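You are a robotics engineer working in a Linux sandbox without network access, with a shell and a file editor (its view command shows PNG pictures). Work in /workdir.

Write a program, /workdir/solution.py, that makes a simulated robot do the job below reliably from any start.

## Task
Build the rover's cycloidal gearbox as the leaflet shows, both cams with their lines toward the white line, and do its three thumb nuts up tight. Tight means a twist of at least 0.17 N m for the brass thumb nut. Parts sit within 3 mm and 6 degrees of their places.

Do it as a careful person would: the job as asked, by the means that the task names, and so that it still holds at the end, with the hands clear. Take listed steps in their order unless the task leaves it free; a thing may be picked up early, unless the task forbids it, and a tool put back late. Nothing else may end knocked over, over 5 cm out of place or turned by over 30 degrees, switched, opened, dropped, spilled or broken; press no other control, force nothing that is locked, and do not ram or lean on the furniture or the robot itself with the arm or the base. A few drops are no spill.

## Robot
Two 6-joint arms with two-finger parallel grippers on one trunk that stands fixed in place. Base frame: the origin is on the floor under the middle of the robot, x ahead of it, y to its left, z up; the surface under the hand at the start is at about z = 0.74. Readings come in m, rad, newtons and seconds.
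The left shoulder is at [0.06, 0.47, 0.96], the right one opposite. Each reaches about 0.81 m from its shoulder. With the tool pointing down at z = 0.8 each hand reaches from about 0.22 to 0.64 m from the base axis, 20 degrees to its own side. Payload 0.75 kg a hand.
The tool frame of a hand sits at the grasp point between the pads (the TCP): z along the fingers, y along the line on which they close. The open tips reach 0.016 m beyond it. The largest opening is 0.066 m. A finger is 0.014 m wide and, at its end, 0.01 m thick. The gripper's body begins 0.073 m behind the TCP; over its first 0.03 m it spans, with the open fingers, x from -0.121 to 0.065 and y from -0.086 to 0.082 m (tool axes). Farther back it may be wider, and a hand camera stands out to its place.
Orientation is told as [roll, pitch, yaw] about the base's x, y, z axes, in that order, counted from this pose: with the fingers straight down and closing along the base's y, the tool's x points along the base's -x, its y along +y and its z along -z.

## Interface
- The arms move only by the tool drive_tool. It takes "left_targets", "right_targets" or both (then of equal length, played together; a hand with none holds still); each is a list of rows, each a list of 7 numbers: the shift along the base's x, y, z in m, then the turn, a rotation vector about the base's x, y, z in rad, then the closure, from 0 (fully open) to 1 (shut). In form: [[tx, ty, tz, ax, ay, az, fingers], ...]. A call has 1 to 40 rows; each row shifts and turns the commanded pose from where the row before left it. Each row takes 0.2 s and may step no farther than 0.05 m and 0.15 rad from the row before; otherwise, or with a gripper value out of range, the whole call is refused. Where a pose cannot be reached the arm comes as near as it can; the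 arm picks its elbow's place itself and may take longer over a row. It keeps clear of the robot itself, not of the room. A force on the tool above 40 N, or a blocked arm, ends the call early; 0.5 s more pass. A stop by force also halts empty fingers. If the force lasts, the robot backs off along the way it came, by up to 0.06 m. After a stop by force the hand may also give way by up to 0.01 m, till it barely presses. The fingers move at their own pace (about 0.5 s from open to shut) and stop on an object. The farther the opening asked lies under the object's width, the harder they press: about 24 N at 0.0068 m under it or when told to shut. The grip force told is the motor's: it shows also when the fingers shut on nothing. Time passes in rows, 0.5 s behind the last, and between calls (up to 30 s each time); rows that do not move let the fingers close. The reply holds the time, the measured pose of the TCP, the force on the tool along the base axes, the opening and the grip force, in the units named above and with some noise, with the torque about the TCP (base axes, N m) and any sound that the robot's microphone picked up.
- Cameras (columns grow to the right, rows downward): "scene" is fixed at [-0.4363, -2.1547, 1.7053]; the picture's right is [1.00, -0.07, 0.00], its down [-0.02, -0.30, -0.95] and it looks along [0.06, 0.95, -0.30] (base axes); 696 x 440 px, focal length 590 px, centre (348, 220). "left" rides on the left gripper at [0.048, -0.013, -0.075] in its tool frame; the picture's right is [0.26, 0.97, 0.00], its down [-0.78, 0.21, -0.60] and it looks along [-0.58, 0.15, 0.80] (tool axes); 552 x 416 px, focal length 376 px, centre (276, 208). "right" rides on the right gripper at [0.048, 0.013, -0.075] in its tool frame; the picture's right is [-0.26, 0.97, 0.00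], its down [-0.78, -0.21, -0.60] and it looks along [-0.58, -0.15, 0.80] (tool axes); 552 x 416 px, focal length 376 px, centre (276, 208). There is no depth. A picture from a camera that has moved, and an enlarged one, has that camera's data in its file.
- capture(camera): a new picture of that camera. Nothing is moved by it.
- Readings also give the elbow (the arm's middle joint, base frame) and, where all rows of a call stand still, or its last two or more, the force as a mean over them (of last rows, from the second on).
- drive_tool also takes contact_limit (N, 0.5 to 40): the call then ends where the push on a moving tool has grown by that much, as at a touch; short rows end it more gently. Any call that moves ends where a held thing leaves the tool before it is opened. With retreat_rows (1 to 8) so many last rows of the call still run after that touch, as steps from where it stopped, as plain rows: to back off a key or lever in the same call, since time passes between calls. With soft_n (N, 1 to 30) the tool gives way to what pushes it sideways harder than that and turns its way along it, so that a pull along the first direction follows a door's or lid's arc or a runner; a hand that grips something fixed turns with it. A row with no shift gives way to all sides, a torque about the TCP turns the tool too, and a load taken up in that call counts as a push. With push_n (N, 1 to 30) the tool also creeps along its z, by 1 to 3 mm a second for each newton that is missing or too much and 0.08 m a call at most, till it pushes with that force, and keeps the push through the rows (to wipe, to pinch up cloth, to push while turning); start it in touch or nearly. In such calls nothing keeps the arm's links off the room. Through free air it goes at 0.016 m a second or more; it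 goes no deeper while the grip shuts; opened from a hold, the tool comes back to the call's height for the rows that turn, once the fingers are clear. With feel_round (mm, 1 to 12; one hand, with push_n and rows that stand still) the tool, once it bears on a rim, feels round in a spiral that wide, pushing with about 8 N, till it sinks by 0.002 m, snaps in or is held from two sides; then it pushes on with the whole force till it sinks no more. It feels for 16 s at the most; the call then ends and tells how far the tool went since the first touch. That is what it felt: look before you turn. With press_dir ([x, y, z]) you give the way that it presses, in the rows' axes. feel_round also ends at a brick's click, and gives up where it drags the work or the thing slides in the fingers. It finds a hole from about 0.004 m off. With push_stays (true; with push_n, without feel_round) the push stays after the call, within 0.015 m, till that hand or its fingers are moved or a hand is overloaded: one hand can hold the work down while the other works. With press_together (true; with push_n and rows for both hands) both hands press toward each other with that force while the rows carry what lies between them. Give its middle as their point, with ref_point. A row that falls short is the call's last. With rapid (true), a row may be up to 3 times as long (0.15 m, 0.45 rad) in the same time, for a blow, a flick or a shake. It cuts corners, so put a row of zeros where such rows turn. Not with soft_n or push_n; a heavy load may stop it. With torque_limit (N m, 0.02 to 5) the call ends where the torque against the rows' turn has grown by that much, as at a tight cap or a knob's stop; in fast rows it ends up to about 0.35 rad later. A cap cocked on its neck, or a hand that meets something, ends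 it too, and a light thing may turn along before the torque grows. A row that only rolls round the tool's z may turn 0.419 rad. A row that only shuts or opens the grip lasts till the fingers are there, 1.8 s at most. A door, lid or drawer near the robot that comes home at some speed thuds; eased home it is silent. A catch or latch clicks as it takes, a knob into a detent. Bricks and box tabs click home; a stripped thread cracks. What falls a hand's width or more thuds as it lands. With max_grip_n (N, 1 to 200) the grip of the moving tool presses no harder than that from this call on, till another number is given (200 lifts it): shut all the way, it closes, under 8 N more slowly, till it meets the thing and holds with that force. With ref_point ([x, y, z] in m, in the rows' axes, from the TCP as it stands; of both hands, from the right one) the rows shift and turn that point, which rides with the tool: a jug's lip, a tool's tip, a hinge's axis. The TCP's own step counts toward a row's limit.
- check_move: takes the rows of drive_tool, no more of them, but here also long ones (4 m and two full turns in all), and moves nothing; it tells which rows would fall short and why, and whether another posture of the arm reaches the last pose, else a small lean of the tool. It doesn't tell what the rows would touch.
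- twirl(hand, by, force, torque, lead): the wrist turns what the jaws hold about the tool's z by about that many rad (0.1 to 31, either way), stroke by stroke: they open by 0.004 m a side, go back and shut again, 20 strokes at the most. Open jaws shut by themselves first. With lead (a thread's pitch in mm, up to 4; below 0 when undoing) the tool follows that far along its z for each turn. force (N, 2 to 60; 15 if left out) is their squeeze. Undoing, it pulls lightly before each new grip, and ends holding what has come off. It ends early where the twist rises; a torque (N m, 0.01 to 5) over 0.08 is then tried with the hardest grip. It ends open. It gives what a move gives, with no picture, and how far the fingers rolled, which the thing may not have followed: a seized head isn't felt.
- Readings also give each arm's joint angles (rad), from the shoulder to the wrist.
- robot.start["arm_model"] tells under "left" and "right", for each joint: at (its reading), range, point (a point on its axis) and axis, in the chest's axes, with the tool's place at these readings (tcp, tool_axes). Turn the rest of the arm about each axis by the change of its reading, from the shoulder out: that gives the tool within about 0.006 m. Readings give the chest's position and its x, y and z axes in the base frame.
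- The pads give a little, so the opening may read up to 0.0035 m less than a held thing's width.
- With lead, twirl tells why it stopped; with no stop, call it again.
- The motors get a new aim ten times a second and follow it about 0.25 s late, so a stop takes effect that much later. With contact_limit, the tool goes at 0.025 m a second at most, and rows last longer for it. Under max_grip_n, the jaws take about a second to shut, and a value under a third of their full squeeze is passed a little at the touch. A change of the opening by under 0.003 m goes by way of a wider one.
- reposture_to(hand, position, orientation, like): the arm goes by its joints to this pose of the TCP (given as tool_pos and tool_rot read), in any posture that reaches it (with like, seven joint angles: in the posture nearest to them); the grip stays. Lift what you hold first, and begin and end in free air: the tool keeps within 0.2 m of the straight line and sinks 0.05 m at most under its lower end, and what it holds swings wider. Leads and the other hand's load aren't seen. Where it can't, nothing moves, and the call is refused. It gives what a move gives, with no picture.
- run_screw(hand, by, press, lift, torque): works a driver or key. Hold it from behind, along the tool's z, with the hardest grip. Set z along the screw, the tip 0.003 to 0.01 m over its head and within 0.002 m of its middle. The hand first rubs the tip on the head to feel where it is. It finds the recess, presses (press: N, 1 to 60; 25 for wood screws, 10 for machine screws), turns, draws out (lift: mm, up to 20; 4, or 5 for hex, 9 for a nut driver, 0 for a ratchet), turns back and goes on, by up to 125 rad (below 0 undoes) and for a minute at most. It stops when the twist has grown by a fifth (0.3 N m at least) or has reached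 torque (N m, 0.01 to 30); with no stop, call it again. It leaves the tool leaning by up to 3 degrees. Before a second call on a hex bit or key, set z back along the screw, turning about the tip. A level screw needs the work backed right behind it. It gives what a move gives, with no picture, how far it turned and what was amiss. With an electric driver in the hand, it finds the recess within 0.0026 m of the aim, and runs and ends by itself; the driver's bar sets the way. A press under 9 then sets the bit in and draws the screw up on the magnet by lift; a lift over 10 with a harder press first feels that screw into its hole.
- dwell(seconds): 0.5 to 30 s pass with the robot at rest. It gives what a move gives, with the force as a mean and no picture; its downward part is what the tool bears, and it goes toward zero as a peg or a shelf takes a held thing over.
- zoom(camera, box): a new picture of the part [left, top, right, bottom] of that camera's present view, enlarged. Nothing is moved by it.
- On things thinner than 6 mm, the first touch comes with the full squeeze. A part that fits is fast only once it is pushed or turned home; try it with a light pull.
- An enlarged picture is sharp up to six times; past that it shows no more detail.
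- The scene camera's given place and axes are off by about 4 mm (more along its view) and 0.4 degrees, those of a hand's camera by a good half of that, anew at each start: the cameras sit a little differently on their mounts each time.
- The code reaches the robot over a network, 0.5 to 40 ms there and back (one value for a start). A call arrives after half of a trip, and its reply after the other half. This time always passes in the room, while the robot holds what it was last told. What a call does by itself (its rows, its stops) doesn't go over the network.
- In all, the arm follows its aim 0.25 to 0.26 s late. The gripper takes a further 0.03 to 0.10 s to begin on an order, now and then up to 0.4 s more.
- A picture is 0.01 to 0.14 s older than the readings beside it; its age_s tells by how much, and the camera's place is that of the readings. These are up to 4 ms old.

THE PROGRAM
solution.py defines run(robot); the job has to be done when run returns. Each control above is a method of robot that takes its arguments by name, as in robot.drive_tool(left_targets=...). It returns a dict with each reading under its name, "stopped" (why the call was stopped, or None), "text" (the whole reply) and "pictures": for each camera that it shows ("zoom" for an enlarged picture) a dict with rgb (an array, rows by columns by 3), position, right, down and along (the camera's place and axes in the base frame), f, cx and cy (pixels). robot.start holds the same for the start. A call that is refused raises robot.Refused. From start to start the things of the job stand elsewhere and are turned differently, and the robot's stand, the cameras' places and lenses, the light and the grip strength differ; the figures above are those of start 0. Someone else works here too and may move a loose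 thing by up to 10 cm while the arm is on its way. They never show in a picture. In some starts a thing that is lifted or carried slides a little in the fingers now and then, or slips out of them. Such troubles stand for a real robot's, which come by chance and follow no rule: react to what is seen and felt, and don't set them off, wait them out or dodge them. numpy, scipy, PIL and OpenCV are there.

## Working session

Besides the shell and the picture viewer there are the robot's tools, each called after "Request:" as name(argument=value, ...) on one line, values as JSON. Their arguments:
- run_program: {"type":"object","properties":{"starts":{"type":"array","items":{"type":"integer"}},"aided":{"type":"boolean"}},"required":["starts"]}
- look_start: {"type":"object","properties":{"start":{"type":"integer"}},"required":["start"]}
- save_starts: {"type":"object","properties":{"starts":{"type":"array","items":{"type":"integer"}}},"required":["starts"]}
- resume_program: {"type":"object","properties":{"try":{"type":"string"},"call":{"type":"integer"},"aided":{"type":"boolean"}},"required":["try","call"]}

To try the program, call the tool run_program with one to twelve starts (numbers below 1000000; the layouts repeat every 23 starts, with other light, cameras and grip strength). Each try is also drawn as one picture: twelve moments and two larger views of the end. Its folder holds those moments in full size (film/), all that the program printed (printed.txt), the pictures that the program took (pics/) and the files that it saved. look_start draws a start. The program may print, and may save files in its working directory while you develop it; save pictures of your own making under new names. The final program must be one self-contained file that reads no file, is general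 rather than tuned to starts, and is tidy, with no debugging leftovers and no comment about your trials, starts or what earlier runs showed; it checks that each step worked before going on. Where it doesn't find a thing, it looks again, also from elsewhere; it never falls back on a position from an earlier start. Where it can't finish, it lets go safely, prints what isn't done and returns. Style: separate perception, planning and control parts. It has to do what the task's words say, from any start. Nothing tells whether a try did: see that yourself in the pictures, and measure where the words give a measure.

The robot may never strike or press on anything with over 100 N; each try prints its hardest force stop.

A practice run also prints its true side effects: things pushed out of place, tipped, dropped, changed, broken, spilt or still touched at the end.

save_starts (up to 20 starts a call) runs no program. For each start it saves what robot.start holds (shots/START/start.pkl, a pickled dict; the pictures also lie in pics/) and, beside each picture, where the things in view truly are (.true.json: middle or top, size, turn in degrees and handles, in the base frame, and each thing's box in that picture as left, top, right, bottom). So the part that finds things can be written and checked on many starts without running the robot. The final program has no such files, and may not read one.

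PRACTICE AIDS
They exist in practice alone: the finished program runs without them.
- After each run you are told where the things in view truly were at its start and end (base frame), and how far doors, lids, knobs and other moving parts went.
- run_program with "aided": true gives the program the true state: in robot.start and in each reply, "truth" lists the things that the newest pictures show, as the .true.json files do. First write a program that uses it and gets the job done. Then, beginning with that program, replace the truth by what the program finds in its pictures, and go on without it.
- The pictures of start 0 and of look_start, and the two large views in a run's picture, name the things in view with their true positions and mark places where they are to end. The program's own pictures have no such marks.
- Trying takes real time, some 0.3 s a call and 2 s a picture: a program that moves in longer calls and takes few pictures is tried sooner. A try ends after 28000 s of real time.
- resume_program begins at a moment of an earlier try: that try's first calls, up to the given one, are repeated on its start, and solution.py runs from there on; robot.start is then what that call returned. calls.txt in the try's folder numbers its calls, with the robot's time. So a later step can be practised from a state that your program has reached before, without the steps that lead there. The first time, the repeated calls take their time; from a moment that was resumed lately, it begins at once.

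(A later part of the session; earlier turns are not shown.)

```bash
cd /workdir && cat src/30_fit* src/32_find* src/34_parts_find* src/36_calib*
```

```text
# ======================================================================================
# Perception: fitting a shape's edges to pictures
# ======================================================================================

class Picture:
    """A picture with its lens data; free marks the pixels that no finger covers."""

    def __init__(self, data):
        self.rgb = np.ascontiguousarray(data["rgb"])
        self.f = float(data["f"])
        self.centre = np.array([data["cx"], data["cy"]], float) - 0.5
        self.smooth = cv2.GaussianBlur(self.rgb.astype(np.float32), (0, 0), 0.8)
        self.size = np.array(self.rgb.shape[1::-1])
        self.free = np.ones(self.rgb.shape[:2], bool)
        dx, dy = (cv2.Sobel(self.smooth, cv2.CV_32F, *order, scale=1 / 8) for order in ((1, 0), (0, 1)))
        self.slopes = np.array([dot(dx, dx), dot(dx, dy), dot(dy, dy)])
        self.grain = 0.6 + 2.0 * float(np.percentile(length(dx[::3, ::3]), 35))
        self.maps = {}

    def mask_fingers(self, opening, mount, margin):
        covered = np.zeros(self.free.shape, np.uint8)
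        for side in (-1, 1):
            corners = self.project(apply(inverse(mount), finger_corners(opening, side, 76)))
            cv2.fillConvexPoly(covered, cv2.convexHull(np.round(corners).astype(np.int32)), 1)
        self.free = cv2.distanceTransform(1 - covered, cv2.DIST_L2, 3) > margin

    def project(self, points):
        return points[..., :2] / np.maximum(points[..., 2:], 1.0) * self.f + self.centre

    def rays(self, pixels):
        flat = (np.asarray(pixels, float) - self.centre) / self.f
        return np.concatenate([flat, np.ones_like(flat[..., :1])], -1)

    def shows(self, pixels, margin=3):
        inside = ((pixels > margin) & (pixels < self.size - 1 - margin)).all(-1)
        whole = np.clip(np.round(pixels), 0, self.size - 1).astype(int)
        return inside & self.free[whole[..., 1], whole[..., 0]]

    def colours(self, pixels):
        grid = np.asarray(pixels, np.float32)
        flat = cv2.remap(self.smooth, grid.reshape(-1, grid.shape[-2], 2), None, cv2.INTER_LINEAR, borderMode=cv2.BORDER_REPLICATE)
        return flat.reshape(grid.shape[:-1] + (3,))

    def edge_maps(self, blur):
        """For eight directions of an edge's normal, how clearly such an edge shows at each pixel."""
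        if blur not in self.maps:
            cos, sin = polar(1, np.arange(8) * np.pi / 8).T.astype(np.float32)
            across = np.sqrt(abs(np.tensordot(np.c_[cos * cos, 2 * cos * sin, sin * sin], self.slopes, 1)))
            clear = np.maximum(across - np.roll(across, 4, 0), 0)
            self.maps = {blur: np.array([cv2.GaussianBlur(each / (each + 2 * self.grain), (0, 0), blur) * self.free for each in clear])}
        return self.maps[blur]


@dataclass
class Fit:
    pose: np.ndarray
    information: np.ndarray     # what the pictures alone tell, as an inverse covariance of a nudge
    score: float                # the share of the edges in view that were found
    count: int                  # how many edge points were in view


class Trace:
    """The edge points of a shape that one picture can show."""

    def __init__(self, shape, pose, picture, camera, others=(), most=4000):
        self.picture, self.to_camera = picture, inverse(camera)
        eye = apply(inverse(pose), camera[:3, 3])
        self.points, self.tangents, self.weights = shape.edges_from(eye)
        self.index = np.arange(len(self.points))
        pixels, _, depth = self.at(pose)
        stride = np.maximum(1, np.round(2.5 * depth / (0.8 * picture.f)))
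        self.keep(picture.shows(pixels) & (depth > 20) & (self.index % stride == 0))
        self.keep(slice(None, None, 1 + len(self.points) // most))
        self.keep(~shape.hides(self.points, eye))
        for other, place in others:
            points, viewer = apply(inverse(place) @ pose, self.points), apply(inverse(place), camera[:3, 3])
            hidden = other.hides(points, viewer)
            for side in (inverse(place) @ camera)[:3, :2].T:
                hidden |= other.hides(points + 0.5 * side, viewer) | other.hides(points - 0.5 * side, viewer)
            self.keep(~hidden)

    def keep(self, which):
        self.points, self.tangents, self.weights, self.index = (
            a[which] for a in (self.points, self.tangents, self.weights, self.index))

    def at(self, pose):
        """Pixels, unit normals and depths of the points."""
        seen = self.to_camera @ pose
        points = apply(seen, self.points)
        pixels = self.picture.project(points)
        way = self.picture.project(points + 0.05 * self.tangents @ seen[:3, :3].T) - pixels
        return pixels, way[:, ::-1] * [1, -1] / np.maximum(length(way), 1e-9)[:, None], points[:, 2]

    def match(self, pose, width):
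        """Finds for each point the likeliest edge along its normal, some width pixels from it at most."""
        pixels, self.normals, _ = self.at(pose)
        offsets = np.arange(-np.ceil(2 * width) - 1.5, np.ceil(2 * width) + 2, 0.5)
        profile = self.picture.colours(pixels[:, None] + offsets[:, None] * self.normals[:, None])
        slope, offsets = length(profile[:, 2:] - profile[:, :-2]), offsets[1:-1]
        middle = slope[:, 1:-1]
        clear = middle / (middle + 2 * self.picture.grain)
        merit = ((middle >= slope[:, :-2]) & (middle > slope[:, 2:])) * clear * np.exp(-0.5 * (offsets[1:-1] / width) ** 2)
        rows, best = np.arange(len(pixels)), merit.argmax(1)
        before, peak, after = (slope[rows, best + k] for k in range(3))
        fine = np.clip(0.5 * (before - after) / np.minimum(before - 2 * peak + after, -1e-6), -0.5, 0.5)
        self.found = pixels + (offsets[best + 1] + 0.5 * fine)[:, None] * self.normals
        self.clear = np.clip((peak / self.picture.grain - 0.8) / 1.5, 0, 1) * (merit[rows, best] > 0)

    def linearise(self, pose):
        """Each point's distance in pixels to its edge, and how a nudge of the pose moves the point."""
        arms = self.points @ pose[:3, :3].T
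        points = apply(self.to_camera, arms + pose[:3, 3])
        gaps = ((self.found - self.picture.project(points)) * self.normals).sum(1)
        pull = np.c_[self.normals, -(self.normals * points[:, :2]).sum(1) / points[:, 2]] * self.picture.f / points[:, 2:]
        pull = pull @ self.to_camera[:3, :3]
        return gaps, np.c_[pull, np.cross(arms, pull)]


def spread(shift, height=None, lean=DEG, yaw=DEG):
    """The inverse covariance of a nudge, from standard deviations."""
    return np.diag(1 / np.array([shift, shift, shift if height is None else height, lean, lean, yaw], float) ** 2)


def fit_shape(shape, pose, views, prior, others=(), widths=(3, 2, 1.3, 1), expected=None):
    """Refines a pose on (picture, camera pose) views. The prior holds it to the expected pose."""
    expected = pose if expected is None else expected
    information, found, total, count = np.zeros((6, 6)), 0.0, 0.0, 0
    for number, width in enumerate(widths):
        if number in (0, len(widths) - 2):
            traces = [Trace(shape, pose, picture, camera, others) for picture, camera in views]
            traces = [trace for trace in traces if len(trace.points) > 5]
        if not traces:
            return Fit(pose, np.zeros((6, 6)), 0.0, 0)
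        for trace in traces:
            trace.match(pose, width)
        for _ in range(3):
            information, pull, found, total, count = np.zeros((6, 6)), np.zeros(6), 0.0, 0.0, 0
            for trace in traces:
                gaps, rates = trace.linearise(pose)
                weights = trace.weights * trace.clear / (1 + (gaps / (0.6 * width)) ** 2) ** 2
                weights *= 4 / (1 + weights.sum() / 100)
                information += rates.T @ (rates * weights[:, None])
                pull += rates.T @ (gaps * weights)
                found += (trace.weights * trace.clear * (abs(gaps) < 1.1)).sum()
                total, count = total + trace.weights.sum(), count + len(gaps)
            pose = nudged(pose, np.linalg.solve(information + prior, pull - prior @ difference(pose, expected)))
    return Fit(pose, information, found / total, count)


def about_z(angles):
    return np.outer(angles, UP)


def leans(step, count):
    ticks = np.arange(-count, count + 1)
    return np.array([(x * step, y * step, 0) for x in ticks for y in ticks if np.hypot(x, y) < count + 0.5])


def search_shape(shape, pose, view, reach, turns=((0.0, 0.0, 0.0),), others=(), level=True):
    """The pose, shifted by up to reach and turned by one of the rotation vectors, whose edges show best.

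    It shifts level with the table, or else across the line of sight."""
    picture, camera = view
    scale = picture.f / length(pose[:3, 3] - camera[:3, 3])
    step = max(1, int(reach * scale / 24))
    maps = picture.edge_maps(0.6 + 0.6 * step)
    ticks = np.arange(-int(reach * scale / step), int(reach * scale / step) + 1) * step
    shifts = np.array([s for s in itertools.product(ticks, ticks) if np.hypot(*s) <= ticks[-1] + 0.5])
    best = (-1.0, pose, np.zeros(2))
    for turn in np.asarray(turns, float):
        turned = pose @ pose_of(matrix=rot(turn))
        trace = Trace(shape, turned, picture, camera, others, most=600)
        if len(trace.points) > 5:
            pixels, normals, _ = trace.at(turned)
            bins = np.round(np.arctan2(normals[:, 1], normals[:, 0]) / np.pi * 8).astype(int) % 8
            where = np.clip(np.round(pixels).astype(int)[None] + shifts[:, None], 0, picture.size - 1)
            scores = maps[bins, where[..., 1], where[..., 0]] @ trace.weights / (trace.weights.sum() + 5)
            scores *= 1 - 0.15 * (length(shifts) / max(ticks[-1], 1)) ** 2
            if scores.max() > best[0]:
                best = (scores.max(), turned, shifts[scores.argmax()])
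    score, pose, shift = best
    anchor = apply(pose, UP * max(shape.top, 0) * 0.7)
    local = apply(inverse(camera), anchor)
    ray = camera[:3, :3] @ picture.rays(picture.project(local) + shift)
    depth = (anchor[2] - camera[2, 3]) / ray[2] if level else local[2]
    return shifted(pose, camera[:3, 3] + ray * depth - anchor), score


# ======================================================================================
# Perception: finding things
# ======================================================================================

class TopView:
    """The edges that a view shows, laid out on a level plane."""

    def __init__(self, view, z, cell, reach=520.0):
        picture, camera = view
        self.z, self.cell = z, cell
        rim = [(u, v) for u in np.linspace(0, picture.size[0], 9) for v in np.linspace(0, picture.size[1], 9)]
        rays = picture.rays(rim) @ camera[:3, :3].T
        depths = np.minimum((z - camera[2, 3]) / np.minimum(rays[:, 2], -1e-3), reach / length(rays))
        spots = camera[:2, 3] + rays[:, :2] * depths[:, None]
        self.corner = spots.min(0)
        x, y = np.meshgrid(*(np.arange(a, b + 4 * cell, cell) for a, b in zip(self.corner, spots.max(0))))
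        points = apply(inverse(camera), np.dstack([x, y, np.full_like(x, z)]))
        pixels = picture.project(points)
        self.seen = (picture.shows(pixels) & (points[..., 2] > 20) & (length(points) < reach)).astype(np.float32)
        colours = cv2.GaussianBlur(picture.colours(pixels), (0, 0), 0.6)
        dx, dy = (cv2.Sobel(colours, cv2.CV_32F, *order, scale=1 / 8) for order in ((1, 0), (0, 1)))
        doubled = np.dstack([(dx * dx - dy * dy).sum(2), 2 * (dx * dy).sum(2)])
        strength = np.sqrt(length(doubled)) + 1e-6
        self.edges = doubled * (self.seen / strength / (strength + 2 * picture.grain))[..., None]

    def rings(self, radii, least, most=12):
        """Scores and places of the spots round which concentric edges of these radii show best."""
        half = int(max(radii) / self.cell) + 3
        x, y = np.meshgrid(*[np.arange(-half, half + 1, dtype=np.float32)] * 2)
        weight = sum(np.exp(-0.5 * ((np.hypot(x, y) - r / self.cell) / 0.7) ** 2) / np.sqrt(r) for r in radii)
        weight, angle = weight / weight.sum(), 2 * np.arctan2(y, x)
        total, seen = (sum(cv2.filter2D(layer, -1, kernel, borderType=cv2.BORDER_CONSTANT) for layer, kernel in pairs) for pairs in (
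            ((self.edges[..., 0], weight * np.cos(angle)), (self.edges[..., 1], weight * np.sin(angle))), ((self.seen, weight),)))
        scores = total / np.maximum(seen, 0.75)
        rows, columns = np.nonzero((scores > least) & (scores == ndimage.maximum_filter(scores, int(9 / self.cell) | 1)))
        peaks = [(scores[r, c], self.corner + self.cell * np.array([c, r])) for r, c in zip(rows, columns)]
        return sorted(peaks, key=lambda peak: -peak[0])[:most]


def colours_on(view, pose, points):
    """The colours at points of a thing, and which of them the picture shows."""
    picture, camera = view
    pixels = picture.project(apply(inverse(camera) @ pose, points))
    return picture.colours(pixels), picture.shows(pixels)


def white_line_yaw(view, pose):
    yaws = np.arange(0, TURN, DEG)
    strips = [[apply(pose_of(yaw=yaw), [(x, y, 0) for x in range(8, 28)]) for yaw in yaws] for y in (-3, 0, 3)]
    left, middle, right = (colours_on(view, pose, strip)[0].sum(2) for strip in strips)
    return yaws[np.percentile(middle - np.maximum(left, right), 30, axis=1).argmax()]


def find_housing(view):
    """The housing's fit in a view whose camera pose may be some degrees off, or None."""
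    for _, xy in TopView(view, PLATE_Z, 2.5).rings([69], 0.1, 2):
        pose = fit_shape(PLATE, pose_of((*xy, PLATE_Z)), [view], spread(30, 30, 0.3 * DEG, 0.01), widths=(8, 6, 4, 3, 2)).pose
        pose = pose @ pose_of(yaw=white_line_yaw(view, pose))
        for turns in (leans(2 * DEG, 4), about_z(np.arange(-4, 5) * 1.5 * DEG), leans(DEG, 1)):
            pose = search_shape(HOUSING, pose, view, 5, turns, level=False)[0]
        fit = fit_shape(HOUSING, pose, [view], spread(30, 30, 5 * DEG, 5 * DEG), widths=(3, 3, 2, 2, 1.3, 1))
        if fit.score > 0.66 and fit.count > 300:
            return fit
    return None


def track_housing(view, pose, roughly):
    """The housing's fit near the pose where it is expected, or None."""
    pose = search_shape(HOUSING, pose, view, 25 if roughly else 8, about_z(np.arange(-2, 3) * 2 * DEG if roughly else [0.0]), level=False)[0]
    fit = fit_shape(HOUSING, pose, [view], spread(10, 10, 2 * DEG, 2 * DEG), widths=(4, 3, 2, 2, 1.3, 1))
    return fit if fit.score > 0.66 else None


def find_fingers(picture, opening, mount):
    """The fit of the tool frame to the fingers in a picture, told in the tool frame that the mount gives."""
    shape = finger_outline(opening, mount[:3, 3])
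    picture.free[:] = True
    pose = search_shape(shape, np.eye(4), (picture, mount), 7, level=False)[0]
    return fit_shape(shape, pose, [(picture, mount)], spread(5, 5, DEG, DEG), widths=(6, 4, 3, 2, 1.3, 1))


ON_TABLE = spread(10, 0.7, 0.3 * DEG, 20 * DEG)
NEAR_TABLE = spread(10, 0.12, 0.3 * DEG, 20 * DEG)
LEANING = spread(10, 3, 6 * DEG, 20 * DEG)


def standing(pose):
    return pose_of((*pose[:2, 3], TABLE_Z), yaw=yaw_of(pose))


def has_tint(kind, pose, view):
    """Whether the part's face has its kind's colour, measured against the table round it."""
    around = ring(kind.shape.radius + 9, step=3)
    face, shown = colours_on(view, pose, kind.face_points)
    table, table_shown = colours_on(view, pose, np.c_[around, np.zeros(len(around))])
    if shown.sum() < 20 or table_shown.sum() < 5:
        return False
    red, green, blue = np.log((np.median(face[shown], 0) + 12) / (np.median(table[table_shown], 0) + 12))
    return (abs(np.array([red - green, blue - green, green]) - kind.tint) < kind.tint_spread).all()


def merit(fit):
    return fit.score * fit.count / (fit.count + 15)


def fit_on_table(kind, pose, view, others, reach, any_yaw=True, prior=ON_TABLE):
    """The fit of a part that stands on the table within reach of a pose."""
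    steps = int(kind.period * kind.shape.radius / (2.5 if kind.period < TURN else 1.2)) if any_yaw else 0
    turns = about_z(np.linspace(0, kind.period, steps, endpoint=False) if steps else [0.0])
    pose = search_shape(kind.shape, pose, view, reach, turns, others)[0]
    return fit_shape(kind.shape, pose, [view], prior, others, widths=(2, 1.5, 1.2, 1))


def turned_about(pose, point, turn):
    return pose_of(point, rot(turn)) @ shifted(pose, -point)


def yaw_trials(kind):
    """Small turns about a part's axis that are worth a separate try."""
    return np.array([0, -1, 1, -2, 2]) * {0: 0, TURN: 6 * DEG}.get(kind.period, 2.5 * DEG) if kind.period else [0.0]


def propped(kind, pose, angles):
    """The pose leaning every way by each of these angles, with the part's rim down where it was."""
    tilts = [np.r_[polar(angle * DEG, way), 0] for angle in angles for way in np.arange(6) * TURN / 6]
    return [nudged(pose, np.r_[UP * 0.8 * kind.shape.radius * np.sin(length(tilt)), tilt]) for tilt in tilts]


def fit_near_table(kind, pose, view, others, reach):
    """The fit of a part on the table from close by. It may lean on something, and beyond a reach of some mm be turned any way."""
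    first = fit_on_table(kind, standing(pose), view, others, reach, reach > 5, NEAR_TABLE)
    starts = [first.pose @ pose_of(yaw=yaw) for yaw in yaw_trials(kind)] if first.score < 0.9 else []
    best = max([first] + [fit_shape(kind.shape, start, [view], NEAR_TABLE, others) for start in starts], key=merit)
    if best.score < 0.75 and best.count > 150:
        starts = [search_shape(kind.shape, start, view, 6, others=others) for start in [pose, *propped(kind, best.pose, (7, 15))]]
        starts = [start for start, _ in sorted(starts, key=lambda each: -each[1])[:4]]
        leaning = max((fit_shape(kind.shape, start, [view], LEANING, others, (4, 3, 2, 1.3, 1)) for start in starts), key=merit)
        best = leaning if leaning.score > 0.7 and merit(leaning) > merit(best) + 0.15 else best
    return best


def fit_held(kind, held, view):
    """The fit of a part in the fingers, where it may have slid. The camera's pose and the result are in the tool frame."""
    kept = fit_shape(kind.shape, held, [view], spread(0.3, 0.3, 0.5 * DEG, 0.5 * DEG))
    if kept.score > 0.92:
        return kept
    best = fit_slid(kind, held, view, [held])
    if best.score < 0.65:
        starts = [shifted(held, (x, 0, z)) for x in (-8, 0, 8) for z in (-5, 0, 6) if x or z]
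        best = max(best, fit_slid(kind, held, view, starts), key=merit)
    return best if merit(best) > merit(kept) + 0.04 else kept


def fit_slid(kind, held, view, starts):
    """The best fit of a held part that has swung about the pads or turned about its axis from one of some poses."""
    pads, lever = UP * 10, np.eye(6)
    lever[:3, 3:] = np.cross(np.eye(3), pads - held[:3, 3]).T
    loose = lever.T @ np.diag(np.array([2, 0.4, 1.2, 0.7 * DEG, 2.5 * DEG, 3 * DEG]) ** -2.0) @ lever
    trials = [turned_about(start, pads, [0, pitch * DEG, 0]) for start in starts for pitch in (0, -4, 4, -9, 9, -15, 15, -22, 22, -30, 30)]
    trials += [start @ pose_of(yaw=yaw) for start in starts for yaw in yaw_trials(kind)[1:]]
    found = sorted([(*search_shape(kind.shape, trial, view, 5, level=False), trial) for trial in trials], key=lambda each: -each[1])
    fits = [fit_shape(kind.shape, pose, [view], loose, expected=trial) for pose, _, trial in found[:3 + len(starts)]]
    fits += [fit_shape(kind.shape, start, [view], loose, widths=(7, 5, 3, 2, 1.3, 1)) for start in starts]
    return max(fits, key=lambda fit: merit(fit) - 0.3 * length(difference(fit.pose, held)[3:]))


def fit_at_seat(kind, seat, views, others):
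    """The fit of a part that is centred on its seat, but may stand too high, lean or be turned."""
    def best_of(starts):
        prior = spread(0.4, 1.5, 2 * DEG, 10 * DEG)
        return max((fit_shape(kind.shape, start, views, prior, others, (4, 3, 2, 1.3, 1)) for start in starts), key=merit)

    heights = [height for height in (0, 2.5, 5, 8, 12, 16, 21) if height < 2.7 * kind.shape.top]
    best = best_of([shifted(seat, UP * height) for height in heights] + [seat @ pose_of(yaw=yaw) for yaw in yaw_trials(kind)[1:]])
    if best.score < 0.65:
        leaning = best_of([shifted(start, UP * more) for start in propped(kind, seat, (4, 9)) for more in (0, 5)])
        best = leaning if merit(leaning) > merit(best) + 0.08 else best
    return best


def spot_parts(view, kinds, housing):
    """The parts of these kinds that one view seems to show on the table."""
    tops, found = {face: TopView(view, TABLE_Z + face, 1.0, 480) for face in {kind.face for kind in kinds}}, []
    for kind in kinds:
        for _, xy in tops[kind.face].rings(kind.rings, 0.12, 10):
            pose = pose_of((*xy, TABLE_Z))
            if in_work_area(pose, housing) and not hidden_by_housing(pose, view, housing) and has_tint(kind, pose, view):
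                fit = fit_on_table(kind, pose, view, (), 3)
                if fit.score > 0.45 and has_tint(kind, fit.pose, view):
                    found.append(Part(kind, fit.pose, fit.score))
    return found


def in_work_area(pose, housing):
    x, y = pose[:2, 3] - housing[:2, 3]
    return -215 < x < 300 and abs(y) < 595 and STAND.room(apply(inverse(housing), pose[:3, 3])) > 0.5


def hidden_by_housing(pose, view, housing):
    shares = np.linspace(0, 1, 60)[:, None]
    sight = apply(inverse(housing), pose[:3, 3] + UP * 8 + shares * (view[1][:3, 3] - pose[:3, 3]))
    return ((length(sight[:, :2]) < 68) & (sight[:, 2] < 0)).any()


def merge_sightings(sightings, known):
    """The parts that sightings from several views agree on best, as far as the known parts leave room for them."""
    groups = []
    for part in sorted(sightings, key=lambda part: -part.score):
        group = next((g for g in groups if g[0].kind is part.kind and length(g[0].pose[:2, 3] - part.pose[:2, 3]) < 12), None)
        groups.append([part]) if group is None else group.append(part)
    parts = list(known)
    for group in sorted(groups, key=lambda g: -g[0].score - 0.3 * sum(max(part.score - 0.62, 0) for part in g[1:4])):
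        best = group[0]
        wanted = sum(part.kind is best.kind for part in parts) < best.kind.count
        overlaps = any(length(part.pose[:2, 3] - best.pose[:2, 3]) < part.kind.shape.radius * 0.7 + best.kind.shape.radius * 0.7 + 8 for part in parts)
        if wanted and not overlaps and best.score > 0.6:
            best.pose[:2, 3] = np.median([part.pose[:2, 3] for part in group[:4]], 0)
            parts.append(Part(best.kind, standing(best.pose), best.score))
    return parts


# ======================================================================================
# Perception: where the hands and their cameras truly are
# ======================================================================================

class Calibration:
    """Finds the arms' joint offsets, the cameras' mounts and the housing's place from sightings.

    The unknowns are six offsets and a nudge of the mount for each arm, then the housing's x, y and yaw."""

    def __init__(self, arms):
        self.arms, self.sightings = list(arms), []
        self.values = np.zeros(27)
        self.prior = 1 / np.r_[np.tile([0.02, 0.025, 0.025, 0.06, 0.06, 0.06, 2.5, 2.5, 2.5, 0.006, 0.006, 0.006], 2), 1e4, 1e4, 1e2] ** 2
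        self.housing = None

    def add_fingers(self, arm, fit):
        self._add(arm, None, inverse(arm.mount) @ fit.pose, fit, spread(0.1, lean=0.003, yaw=0.003))

    def add_housing(self, arm, camera, fit):
        if self.housing is None:
            self.values[24:] = (*fit.pose[:2, 3], yaw_of(fit.pose))
        self._add(arm, arm.joints, inverse(camera) @ fit.pose, fit, spread(0.3, lean=0.003, yaw=0.002))

    def _add(self, arm, joints, seen, fit, floor):
        information = np.linalg.inv(np.linalg.inv(fit.information + 1e-9 * floor) + np.linalg.inv(floor))
        self.sightings.append((arm, joints, seen, information))
        for _ in range(3):
            normal, pull = np.diag(self.prior), -self.prior * self.values
            for sighting in self.sightings:
                miss, rates = self._miss(*sighting[:3])
                weight = sighting[3] / (1 + miss @ sighting[3] @ miss / 30)
                normal, pull = normal + rates.T @ weight @ rates, pull - rates.T @ weight @ miss
            self.values += np.linalg.solve(normal, pull)
        for number, each in enumerate(self.arms):
            each.offsets, each.mount = self.values[12 * number:][:6].copy(), nudged(each.given_mount, self.values[12 * number + 6:][:6])
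        if any(sighting[1] is not None for sighting in self.sightings):
            self.housing = pose_of((*self.values[24:26], PLATE_Z), yaw=self.values[26])

    def _miss(self, arm, joints, seen):
        """How far a sighting lies from where the unknowns put it, and how they change that."""
        first, rates = 12 * self.arms.index(arm), np.zeros((6, 27))
        tool, jacobian, true = np.eye(4), np.zeros((6, 6)), np.eye(4)
        if joints is not None:
            tool, jacobian = arm.linkage.forward(joints + self.values[first:first + 6])
            true = pose_of((*self.values[24:26], PLATE_Z), yaw=self.values[26])
            rates[[0, 1, 5], [24, 25, 26]] = -1
        camera = tool @ nudged(arm.given_mount, self.values[first + 6:first + 12])
        pose = camera @ seen
        for columns, twists, origin in ((first, jacobian, tool), (first + 6, np.kron(np.eye(2), tool[:3, :3]), camera)):
            rates[:, columns:columns + 6] = twists
            rates[:3, columns:columns + 6] += np.cross(twists[3:].T, pose[:3, 3] - origin[:3, 3]).T
        return difference(pose, true), rates
```

```bash
cd /workdir && cat src/40_link* src/42_room* src/44_plan*
```

```text
# ======================================================================================
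# Planning: an arm's reach
# ======================================================================================

FINGERS_DOWN = np.diag([-1.0, 1.0, -1.0])
MOVING_JOINTS = [0, 1, 3, 4, 5, 6]
WAIST, SHOULDER, ELBOW, FOREARM, WRIST, ROLL = range(6)
MAX_OPENING = 66.0
MAX_STRETCH = 592.0


def hand_turn(heading, tilt, roll=0.0):
    """The tool's axes with its tip tilted toward a heading; without roll, the camera is on the low side."""
    return rot(UP * heading) @ rot([0, -tilt, 0]) @ rot(UP * roll) @ FINGERS_DOWN


class Linkage:
    """The arm's kinematics, from the model that the robot tells."""

    def __init__(self, model, chest):
        self.rest = np.array(model["at"])[MOVING_JOINTS]
        self.limits = np.array(model["range"])[MOVING_JOINTS]
        self.points = apply(chest, np.array(model["point"])[MOVING_JOINTS] * 1000)
        axes = np.array(model["axis"])[MOVING_JOINTS] @ chest[:3, :3].T
        self.axes = axes / length(axes)[:, None]
        self.tool = chest @ pose_of(np.array(model["tcp"]) * 1000, rot(rotvec(np.array(model["tool_axes"], float).T)))
        self.shoulder, self.roll_sense = self.points[SHOULDER], np.sign(self.axes[ROLL] @ self.tool[:3, 2])
        self.hand_length = length(self.tool[:3, 3] - self.points[WRIST])

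    def forward(self, joints):
        """The tool's pose and its Jacobian."""
        turn, shift, axes, points = np.eye(3), np.zeros(3), np.empty((6, 3)), np.empty((6, 3))
        for k in range(6):
            axes[k], points[k] = turn @ self.axes[k], turn @ self.points[k] + shift
            turn = turn @ rot(self.axes[k] * (joints[k] - self.rest[k]))
            shift = points[k] - turn @ self.points[k]
        pose = pose_of(shift, turn) @ self.tool
        return pose, np.vstack([np.cross(axes, pose[:3, 3] - points).T, axes.T])

    def solve(self, pose, joints):
        """The joint angles for a pose, found from the given ones on; None where there are none."""
        joints, scale = np.array(joints, float), np.array([1, 1, 1, 200, 200, 200.0])
        for _ in range(30):
            reached, jacobian = self.forward(joints)
            miss, jacobian = difference(pose, reached) * scale, jacobian * scale[:, None]
            if abs(miss).max() < 0.005:
                return joints
            step = np.linalg.solve(jacobian.T @ jacobian + 0.5 * np.eye(6), jacobian.T @ miss)
            joints += step * min(1, 0.4 / abs(step).max())
        return None

    def posture(self, pose, stretch=MAX_STRETCH):
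        """Joint angles for a pose with the elbow up, well clear of limits and singular postures; else None."""
        if not 200 < self.stretch(pose) < stretch:
            return None
        joints = np.array([self.rest[WAIST], 0.4, 1.4, 0, 1.2, 0])
        joints[WAIST] += np.sign(self.axes[WAIST, 2]) * wrap(self.bearing(self.wrist(pose)) - self.bearing(self.points[WRIST]))
        joints[ROLL] = self.roll_sense * yaw_of(inverse(self.forward(joints)[0]) @ pose)
        joints = self.solve(pose, joints)
        if joints is None:
            return None
        joints[ROLL] = wrap(joints[ROLL])
        within = (joints > self.limits[:, 0] + 0.17) & (joints < self.limits[:, 1] - 0.17 * (np.arange(6) != SHOULDER))
        return joints if within.all() and joints[WRIST] > 0.35 and abs(joints[FOREARM]) < 1.2 else None

    def strain(self, poses, reach, offsets):
        """How awkward each of many poses is for the arm; infinite where it cannot take the pose."""
        wrist, elbow = self.wrist(poses) - self.shoulder, self.points[ELBOW] - self.shoulder
        stretch, flat = length(wrist), length(wrist[..., :2])
        upper, fore = length(elbow), length(self.points[WRIST] - self.points[ELBOW])
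        lift, pitch = (np.arctan2(wrist[..., 2], flat) + sense * np.arccos(np.clip((stretch ** 2 + a ** 2 - b ** 2) / (2 * stretch * a), -1, 1))
                       for sense, a, b in ((1, upper, fore), (-1, fore, upper)))
        ahead = elbow[:2] @ polar(1, self.bearing(self.points[WRIST]))
        stoop = self.rest[SHOULDER] + np.arctan2(elbow[2], ahead) - lift - offsets[SHOULDER] - self.limits[SHOULDER, 1]
        out = wrist * [1, 1, 0] / flat[..., None]
        forearm = out * np.cos(pitch)[..., None] + UP * np.sin(pitch)[..., None]
        hinge = np.cross(forearm, poses[..., :3, 2])
        bend = np.arctan2(length(hinge), dot(forearm, poses[..., :3, 2]))
        twist, roll = (np.arccos(np.clip(dot(hinge, axis) / length(hinge), -1, 1)) for axis in (np.cross(UP, out), poses[..., :3, 1]))
        possible = (stretch < reach) & (stretch > 230) & (flat > 150) & (stoop < -0.02)
        possible &= (bend > 0.45) & (bend < 1.95) & (twist < 1.1) & (roll < 2.8)
        straight = (np.maximum(stretch - 550, 0) / 60) ** 2 + (np.maximum(stretch - 578, 0) / 14) ** 2
        return np.where(possible, straight + 0.4 * twist ** 2 + 0.3 * (roll / 2.8) ** 4, np.inf)

    def wrist(self, pose):
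        return pose[..., :3, 3] - self.hand_length * pose[..., :3, 2]

    def stretch(self, pose):
        return length(self.wrist(pose) - self.shoulder)

    def bearing(self, point):
        return np.arctan2(point[1] - self.shoulder[1], point[0] - self.shoulder[0])

    def sag(self, joints):
        """How far gravity bends each joint from its command."""
        pose, jacobian = self.forward(joints)
        return -3.6e-5 * (jacobian[2] + np.cross(jacobian[3:].T, -110 * pose[:3, 2])[:, 2])


# ======================================================================================
# Planning: the room that the hand has
# ======================================================================================

DECK_X, DECK_Z = 179.0, 836.0
PAD_HALF, FINGER_END = 7.0, 16.0


def outline_points(corners, step):
    return np.vstack([np.linspace(a, b, int(length(b - a) / step) + 1, endpoint=False) for a, b in zip(corners, np.roll(corners, -1, 0))])


def hand_points():
    """Points on the shut hand, how far each moves with the opening, and the gap that each should keep."""
    groups = []
    for side in (-1, 1):
        groups.append((np.array([(x, side * 5, FINGER_END) for x in (-3.5, 0, 3.5)]), side / 2, 1.2))
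        for depth in (0, 3, 6, 9, 12, 16, 20, 24, 29, 34, 40, 47, 55, 65, 75, 85):
            x0, x1, thick = (-PAD_HALF, PAD_HALF, 10) if depth < 34 else (min(-15, -0.33 * depth), max(15, 0.28 * depth), max(25, 0.45 * depth))
            corners = np.c_[bar(x0, x1, thick / 2) + (0, side * thick / 2), np.full(4, FINGER_END - depth)]
            groups.append((outline_points(corners, max(3.6, depth / 9)), side / 2, max(1.2, depth / 16)))
    for x0, x1, half, z0, z1 in ((-19, 19, 77, -73, -98), (19, 62, 26, -70, -98), (-121, -40, 28, -90, -135), (-35, 35, 30, -115, -135)):
        groups += [(outline_points(np.c_[bar(x0, x1, half), np.full(4, z)], 9), 0, 6) for z in np.linspace(z0, z1, 3)]
    groups += [(np.c_[ring(42, step=18), np.full(14, z)], 0, 8) for z in range(-150, -240, -25)]
    return tuple(np.concatenate([np.broadcast_to(group[k], group[0].shape[:None if k == 0 else 1]) for group in groups]) for k in range(3))


HAND_POINTS, HAND_SPREAD, HAND_GAPS = hand_points()


class Bench:
    """What is known to stand on the table. Until the housing is found, it is sought straight ahead."""

    def __init__(self):
        self.housing, self.parts = pose_of((450, 0, PLATE_Z)), []

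    def bodies(self, without=None):
        return [(HOUSING, self.housing)] + [(part.kind.shape, part.pose) for part in self.parts if part is not without]

    def loose(self, kind):
        return [part for part in self.parts if part.kind is kind and part.seat is None]

    def lacks(self, kind):
        return sum(part.kind is kind for part in self.parts) < kind.count

    def part_at(self, seat):
        return next((part for part in self.parts if part.seat is seat), None)

    def neighbours(self, part):
        """The loose parts round a part, the nearest first."""
        gaps = {other: length(other.pose[:2, 3] - part.pose[:2, 3]) - other.kind.shape.radius - part.kind.shape.radius
                for other in self.parts if other is not part and other.seat is None}
        return sorted((other for other in gaps if gaps[other] < 45), key=gaps.get)

    def built(self, part, seats):
        """The bench as it will be with these seats filled and only one part left loose."""
        later = Bench()
        later.housing, later.parts = self.housing, [part] + [Part(seat.kind, self.housing @ seat.pose, seat=seat) for seat in seats]
        return later

    def room(self, tools, openings, without=None, reach=0.0, slack=0.0):
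        """For each tool pose, the least share that the hand keeps of the gaps it should keep, beyond some slack.

        The leaflet leans back from a line behind the housing, and stands behind x = reach at least."""
        openings = np.broadcast_to(openings, len(tools))
        return np.concatenate([self._room(tools[k:k + 50], openings[k:k + 50], without, reach, slack) for k in range(0, len(tools), 50)])

    def _room(self, tools, openings, without, reach, slack):
        local = HAND_POINTS + np.multiply.outer(openings, np.outer(HAND_SPREAD, [0, 1, 0]))
        points = local @ tools[:, :3, :3].transpose(0, 2, 1) + tools[:, None, :3, 3] - np.outer((HAND_GAPS - 1.2) / 3, UP)
        height = points[..., 2] - TABLE_Z
        gaps = np.minimum(3 * height, 0.88 * (max(self.housing[0, 3] + 178, reach) + 0.53 * height - points[..., 0]))
        gaps = np.minimum(gaps, np.maximum(points[..., 0] - DECK_X, points[..., 2] - DECK_Z))
        for shape, pose in [(STAND, self.housing), *self.bodies(without)]:
            near = points[..., 2] < pose[2, 3] + shape.top + 8
            near[near] = length(points[near][:, :2] - pose[:2, 3]) < shape.radius + 20
            gaps[near] = np.minimum(gaps[near], shape.room(apply(inverse(pose), points[near])))
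        return ((gaps - slack) / HAND_GAPS).min(1)

    def free_spots(self, part):
        """Places on the table where the part could stand well clear of all else."""
        radius = part.kind.shape.radius
        spots = self.housing[:2, 3] + list(itertools.product(range(-165, 130, 30), range(-330, 331, 30)))
        x, y = (spots - self.housing[:2, 3]).T
        clear = (x > radius - 190) & (x < 150 - radius)
        clear &= STAND.room(apply(inverse(self.housing), np.c_[spots, np.full(len(spots), TABLE_Z)])) > radius + 22
        for other in self.parts:
            if other is not part:
                clear &= length(spots - other.pose[:2, 3]) > radius + other.kind.shape.radius + 22
        return spots[clear]


# ======================================================================================
# Planning: which hand takes which part, and how
# ======================================================================================

CARRY_Z = PLATE_Z + 70.0
STROKE_STEP = 7.5 * DEG
NUT_OPENING = 34.0
TILTS = np.array([-30, -20, -10, 0, 6, 12, 18, 24, 30, 36, 42, 48, 53]) * DEG


def seat_at(kind, x, y, z, mouth, yaw=0.0, thread=0.0):
    return Seat(kind, pose_of((x, y, z), yaw=yaw), mouth, thread)


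SEATS = [
    seat_at(GOLD_CAM, ECCENTRIC, 0, 0, 15.8),
    seat_at(BEARING, ECCENTRIC, 0, 0, LAYER),
    seat_at(ORANGE_DISC, ECCENTRIC, 0, 0, LAYER),
    seat_at(RED_CAM, -ECCENTRIC, 0, LAYER, 15.8),
    seat_at(BEARING, -ECCENTRIC, 0, LAYER, 2 * LAYER),
    seat_at(BLUE_DISC, -ECCENTRIC, 0, LAYER, 2 * LAYER),
    *[seat_at(ROLLER, *PINS[k], 0, 21.0) for k in (0, 3, 5, 2, 4, 1, 6)],
    seat_at(HUB, 0, 0, 1.1, 2 * LAYER),
    seat_at(COVER, 0, 0, SHOULDER_Z, STUD_TOP, 30 * DEG),
    *[seat_at(NUT, *stud, SHOULDER_Z + LAYER, STUD_TOP - 1, thread=7.0) for stud in STUDS],
]


@dataclass(eq=False)
class Grip:
    """A way to hold a part. Grips of one family differ only by the part's symmetry."""
    pose: np.ndarray    # the tool's pose in the part's frame
    width: float
    opening: float      # how far the fingers open on their way down
    tip: float          # the height of the fingertips on the part
    family: int
    cost: float


def pad_place(tilt, tip, top):
    """The tilted tool's position at which the pads end at the height tip and their part under top is centred on the origin."""
    pad = np.array([(x, 0, FINGER_END - depth) for x in np.linspace(-PAD_HALF, PAD_HALF, 29) for depth in np.arange(0, 30, 0.5)])
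    pad = pad @ hand_turn(0, tilt).T
    lift = tip - pad[:, 2].min()
    return np.array([-pad[pad[:, 2] + lift < top, 0].mean(), 0, lift])


def disc_holds(valley):
    """A disc is held across two lobes, either straight opposite or beside a valley."""
    opposite = [(64.2, MAX_OPENING, valley, 60, middle, 1.2, 1.0 + 0.03 * middle ** 2) for middle in (-4, 0, 4)]
    return opposite + [(58.2, MAX_OPENING, valley + 30, 60, middle, 1.2, 0.01 * (abs(middle) - 10) ** 2) for middle in (-13, -10, -7, 0, 7, 10, 13)]


# Each hold gives width, opening, first heading, heading step (0 all round), the pads' middle, tip height and cost.
HOLDS = {
    GOLD_CAM: [(17.2, 26, 0, 0, 0, 1.2, 0)],
    RED_CAM: [(17.2, 26, 0, 0, 0, 1.2, 0)],
    BEARING: [(25.1, 34, 0, 0, 0, 1.2, 0)],
    ORANGE_DISC: disc_holds(0),
    BLUE_DISC: disc_holds(30),
    ROLLER: [(16.0, 25, 0, 0, 0, 12.5, 0)],
    HUB: [(18.9, 29, 0, 60, 0, 32, 0)],
    COVER: [(18.0, 28, first, 120, middle, 1.2, 0) for first, middle in ((0, 57), (180, -57))],
    NUT: [(24.4, NUT_OPENING, 0, 0, 0, 6.0, 0)],
}


def grips_of(kind, tilts, round_step, lifts=(0,)):
    grips, families = [], {}
    for number, lift, tilt in itertools.product(range(len(HOLDS[kind])), lifts, tilts):
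        width, opening, first, step, middle, tip, cost = HOLDS[kind][number]
        if kind.shape.top - tip - lift < 5:
            continue
        pose = pose_of(pad_place(tilt, tip + lift, kind.shape.top - 0.7) + (middle, 0, 0), hand_turn(0, tilt))
        for heading in range(first, first + 360, step or round_step):
            family = families.setdefault((number, lift, tilt, heading % round(kind.period / DEG) if kind.period else 0), len(families))
            grips.append(Grip(pose_of(yaw=heading * DEG) @ pose, width, opening, tip + lift, family, cost + 0.4 * lift + (tilt / 0.5) ** 2))
    return grips


GRIPS = {kind: grips_of(kind, TILTS, 15) for kind in KINDS}


@dataclass(eq=False)
class Move:
    """One hand takes a part to its seat, or else to one of some (place, cost) on the table."""
    cost: float
    arm: object
    part: Part
    grip: Grip
    taking: float       # the share of the cost that lies in taking the part
    places: list = None


class Planner:
    """Weighs grips by the arm's strain and the hand's room. It shuns the tool poses at which something failed."""

    def __init__(self, arms, bench):
        self.arms, self.bench, self.failures = arms, bench, []

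    def strains(self, arm, places, holds, reach=MAX_STRETCH):
        """For each of a part's places and each hold on it, the strain of standing there and of carrying it above."""
        tools = places[..., None, :, :] @ holds
        raised = tools.copy()
        raised[..., 2, 3] += np.maximum(CARRY_Z - places[..., None, 2, 3], 0)
        return arm.strain(tools, reach) + np.where(np.isfinite(arm.strain(raised, reach + 13)), 0, np.inf)

    def weigh(self, arm, part, place, holds, openings, least_room=0.15, reach=MAX_STRETCH):
        costs = self.strains(arm, place, holds, reach)
        chosen = np.isfinite(costs)
        if chosen.any():
            tools = place @ holds[chosen]
            room = self.bench.room(tools, np.broadcast_to(openings, len(holds))[chosen], part, place[0, 3] + part.kind.shape.radius + 8)
            costs[chosen] += np.where(room > least_room, np.maximum(room, 0.1) ** -2, np.inf)
            for failed in self.failures:
                turned = 3 - np.einsum("nij,ij->n", tools[:, :3, :3], failed[:3, :3])
                costs[chosen] += 3 * np.exp(-turned / 0.3 - (length(tools[:, :2, 3] - failed[:2, 3]) / 25) ** 2)
        return costs

    def costs(self, arm, part, place, leaving=False, grips=None):
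        """For each grip, the cost of taking the part from a place or leaving it there."""
        grips = grips or GRIPS[part.kind]
        openings = [min(grip.width + 2, MAX_OPENING) if leaving else grip.opening for grip in grips]
        return self.weigh(arm, part, place, np.array([grip.pose for grip in grips]), openings) + [grip.cost for grip in grips]

    def release_places(self, seat):
        """The places at and over a seat where a part may be let go, with the cost of the drop."""
        drops = [drop for drop in (0, 1.5, 3, 4.5) if seat.mouth - seat.pose[2, 3] - seat.thread - drop > 3]
        return [(shifted(self.bench.housing @ seat.pose, UP * (seat.thread + drop)), 0.2 * drop) for drop in drops]

    def table_places(self, part):
        period = part.kind.period
        yaws = np.arange(0, period - 1e-6, min(period / 3, 30 * DEG)) if period else [0.0]
        return np.array([pose_of((*spot, TABLE_Z), yaw=yaw) for spot in self.bench.free_spots(part) for yaw in yaws])

    def pair(self, arm, part, taking, leaving, places=None):
        """The best move, from the costs of each grip at both of its ends."""
        totals = taking + family_best(part.kind, leaving)
        return Move(totals.min(), arm, part, GRIPS[part.kind][totals.argmin()], taking[totals.argmin()], places)

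    def staged(self, part, seating):
        """The best move to a free place on the table, its cost counting the move from there to the seat."""
        kind, places = part.kind, self.table_places(part)
        taking = {arm: self.costs(arm, part, part.pose) for arm in self.arms}
        holds, own = np.array([grip.pose for grip in GRIPS[kind]]), np.array([grip.cost for grip in GRIPS[kind]])
        hopes = []
        for some in np.array_split(places, 1 + len(places) // 40):
            strains = {arm: self.strains(arm, some, holds) + own for arm in self.arms}
            hopes.extend(sum(np.min([(strains[arm] + family_best(kind, end[arm])).min(1) for arm in self.arms], 0) for end in (taking, seating)))
        moves = []
        for place in places[np.argsort(hopes + length(places[:, :2, 3] - part.pose[:2, 3]) / 2000)[:12]]:
            there = {arm: self.costs(arm, part, place) for arm in self.arms}
            onward = min(self.pair(arm, part, there[arm], seating[arm]).cost for arm in self.arms)
            for arm in self.arms:
                moves.append(self.pair(arm, part, taking[arm], there[arm], [(place, 0)]))
                moves[-1].cost = 0.4 * moves[-1].cost + onward + 1.5
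        return min(moves, key=lambda move: move.cost)

    def next_move(self, seat):
        """The best move toward filling a seat. Parts that the growing gearbox would hem in are moved away first."""
        for part in self.bench.parts:
            move = self.rescue(part) if part.seat is None and part.kind is not seat.kind and self.gets_hemmed_in(part) else None
            if move:
                return move
        parts = self.bench.loose(seat.kind)
        seating = {arm: np.min([self.costs(arm, parts[0], place, True) + cost for place, cost in self.release_places(seat)], 0)
                   for arm in self.arms}
        moves = [self.pair(arm, part, self.costs(arm, part, part.pose), seating[arm]) for part in parts for arm in self.arms]
        best = min(moves, key=lambda move: move.cost)
        if best.cost > (1e6 if best.part.staged else 3):
            best = min(best, self.staged(best.part, seating), key=lambda move: move.cost)
        move = best if best.cost < (1e6 if best.part.staged else 14) else self.rescue(best.part)
        if move is None:
            raise Trouble(f"there is no room to take hold of the {seat.kind.name}")
        return move

    def gets_hemmed_in(self, part):
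        """Whether the part will be much harder to take by its turn than beside the gearbox as it is."""
        if part.staged or not 0 < part.pose[0, 3] - self.bench.housing[0, 3] or abs(part.pose[1, 3] - self.bench.housing[1, 3]) > 200:
            return False
        turn = max(number for number, seat in enumerate(SEATS) if seat.kind is part.kind)
        now, later = (Planner(self.arms, self.bench.built(part, seats)) for seats in (filter(self.bench.part_at, SEATS), SEATS[:turn]))
        if min(later.costs(arm, part, part.pose).min() for arm in self.arms) < 8:
            return False
        return later.any_grip(part).cost > now.any_grip(part).cost + 2

    def rescue(self, part):
        """A move that gets hold of a part at all, or else of a neighbour that may be in the way; or None."""
        moves = (self.any_grip(each) for each in [part, *self.bench.neighbours(part)])
        return next((move for move in moves if np.isfinite(move.cost)), None)

    def any_grip(self, part):
        """The best move of a part to a free place, from a much finer choice of grips."""
        grips = grips_of(part.kind, np.arange(-39, 58, 3) * DEG, 5, (0, 1.5, 3, 4.5))
        costs = np.array([self.costs(arm, part, part.pose, grips=grips) for arm in self.arms])
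        arm, grip = np.unravel_index(costs.argmin(), costs.shape)
        return Move(costs.min(), self.arms[arm], part, grips[grip], costs.min(), self.refuges(self.arms[arm], part))

    def refuges(self, arm, part):
        """Free (place, cost) on the table that are handy for this arm, and not far off for the other."""
        places = self.table_places(part)
        away = {each: length(places[:, :2, 3] - each.linkage.shoulder[:2]) for each in self.arms}
        costs = np.maximum(away[arm] - 500, 0) / 100 + np.max(list(away.values()), 0) / 200
        return [(places[k], costs[k]) for k in np.argsort(costs)[:80]]

    def still_good(self, move):
        """Whether a move's grip suits the part where it has now been seen."""
        cost = self.weigh(move.arm, move.part, move.part.pose, move.grip.pose[None], move.grip.opening)[0]
        return cost + move.grip.cost < 1.3 * move.taking + 0.5

    def placing(self, hand, places):
        """The best of some (place, cost) for the part as it sits in the hand, turned as its symmetry allows.

        Where the fingers reach lower than planned, the place is raised by as much."""
        places = [(shifted(place, UP * max(hand.grip.tip - hand.tip(), 0)), cost) for place, cost in places]
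        turns = np.array([pose_of(yaw=yaw) for yaw in np.arange(0, TURN - 1e-6, hand.part.kind.period or 7.5 * DEG)])
        holds, opening = turns @ inverse(hand.held), min(hand.grip.width + 2, MAX_OPENING)
        costs = np.array([self.weigh(hand, hand.part, place, holds, opening, 0.01, MAX_STRETCH + 4) + cost for place, cost in places])
        if not np.isfinite(costs.min()):
            raise Trouble(f"the {hand.part.kind.name} cannot be put down as it sits in the fingers")
        place, turn = np.unravel_index(costs.argmin(), costs.shape)
        return places[place][0] @ turns[turn]

    def turning(self, nut):
        """The hand that can turn a nut farthest in one stroke, its first pose from the nut's foot, and the stroke's angle."""
        headings, best = np.arange(2 * TURN, 0, -STROKE_STEP), (0.0, None, None, 0.0)
        for arm, tilt in itertools.product(self.arms, TILTS[TILTS >= 0]):
            grip = pose_of(pad_place(tilt, 5.0, 15), hand_turn(0, tilt))
            poses = np.array([pose_of(yaw=heading) @ grip for heading in headings])
            tools = pose_of(apply(self.bench.housing, nut.seat.pose[:3, 3])) @ poses
            possible = (arm.strain(tools, MAX_STRETCH - 6) < 1.2) & (self.bench.room(tools, NUT_OPENING, nut, slack=2) > 1)
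            runs, count = ndimage.label(possible)
            for run in (runs == number + 1 for number in range(count)):
                worth = (run.sum() - 1) / (1 + 2 * tilt)
                if worth > best[0]:
                    best = (worth, arm, poses[run][0], (run.sum() - 1) * STROKE_STEP)
        if best[3] < 0.5:
            raise Trouble("no hand can turn the nut")
        return best[1:]


def view_pose(arm, point, distance, turn):
    """The tool's pose with these axes that has the point in the camera's view, above the fingertips."""
    sight = arm.mount[:3, :3] @ [0, -0.2, 0.98]
    return pose_of(point - turn @ (arm.mount[:3, 3] + sight * distance), turn)


def best_view(arm, bench, point, distance, steepness=2.0, shunned=()):
    """A handy pose from which to look at a point: steeply down, and from another side than the shunned cameras."""
    bearing = arm.linkage.bearing(point)
    poses = np.array([view_pose(arm, point, distance * farther, hand_turn(bearing + heading, tilt, roll)) for farther, heading, tilt, roll in
                      itertools.product((1, 1.25, 1.6), (-0.6, 0, 0.6), np.arange(-0.6, 0.9, 0.15), (0, -0.9, 0.9, -1.8, 1.8, -2.6, 2.6))])
    sights = (poses @ arm.mount)[:, :3, 3] - point
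    costs = arm.strain(poses) + steepness * np.arccos(sights[:, 2] / length(sights)) ** 2 + 2 * (length(sights) / distance - 1)
    costs += 0.08 * (3 - np.einsum("nij,ij->n", poses[:, :3, :3], arm.tool()[:3, :3]))
    for camera in shunned:
        costs += 3 * np.exp(-(length(sights + point - camera[:3, 3]) / (0.6 * distance)) ** 2)
    for k in np.argsort(costs)[:np.isfinite(costs).sum()]:
        if poses[k, 2, 3] > CARRY_Z + 15 and bench.room(poses[k:k + 1], MAX_OPENING, slack=10)[0] > 1:
            return poses[k]
    raise Trouble(f"the {arm.side} arm finds no place to look from")


def family_best(kind, costs):
    """For each grip, the least cost in its family."""
    families = np.array([grip.family for grip in GRIPS[kind]])
    best = np.full(families.max() + 1, np.inf)
    np.minimum.at(best, families, costs)
    return best[families]
```

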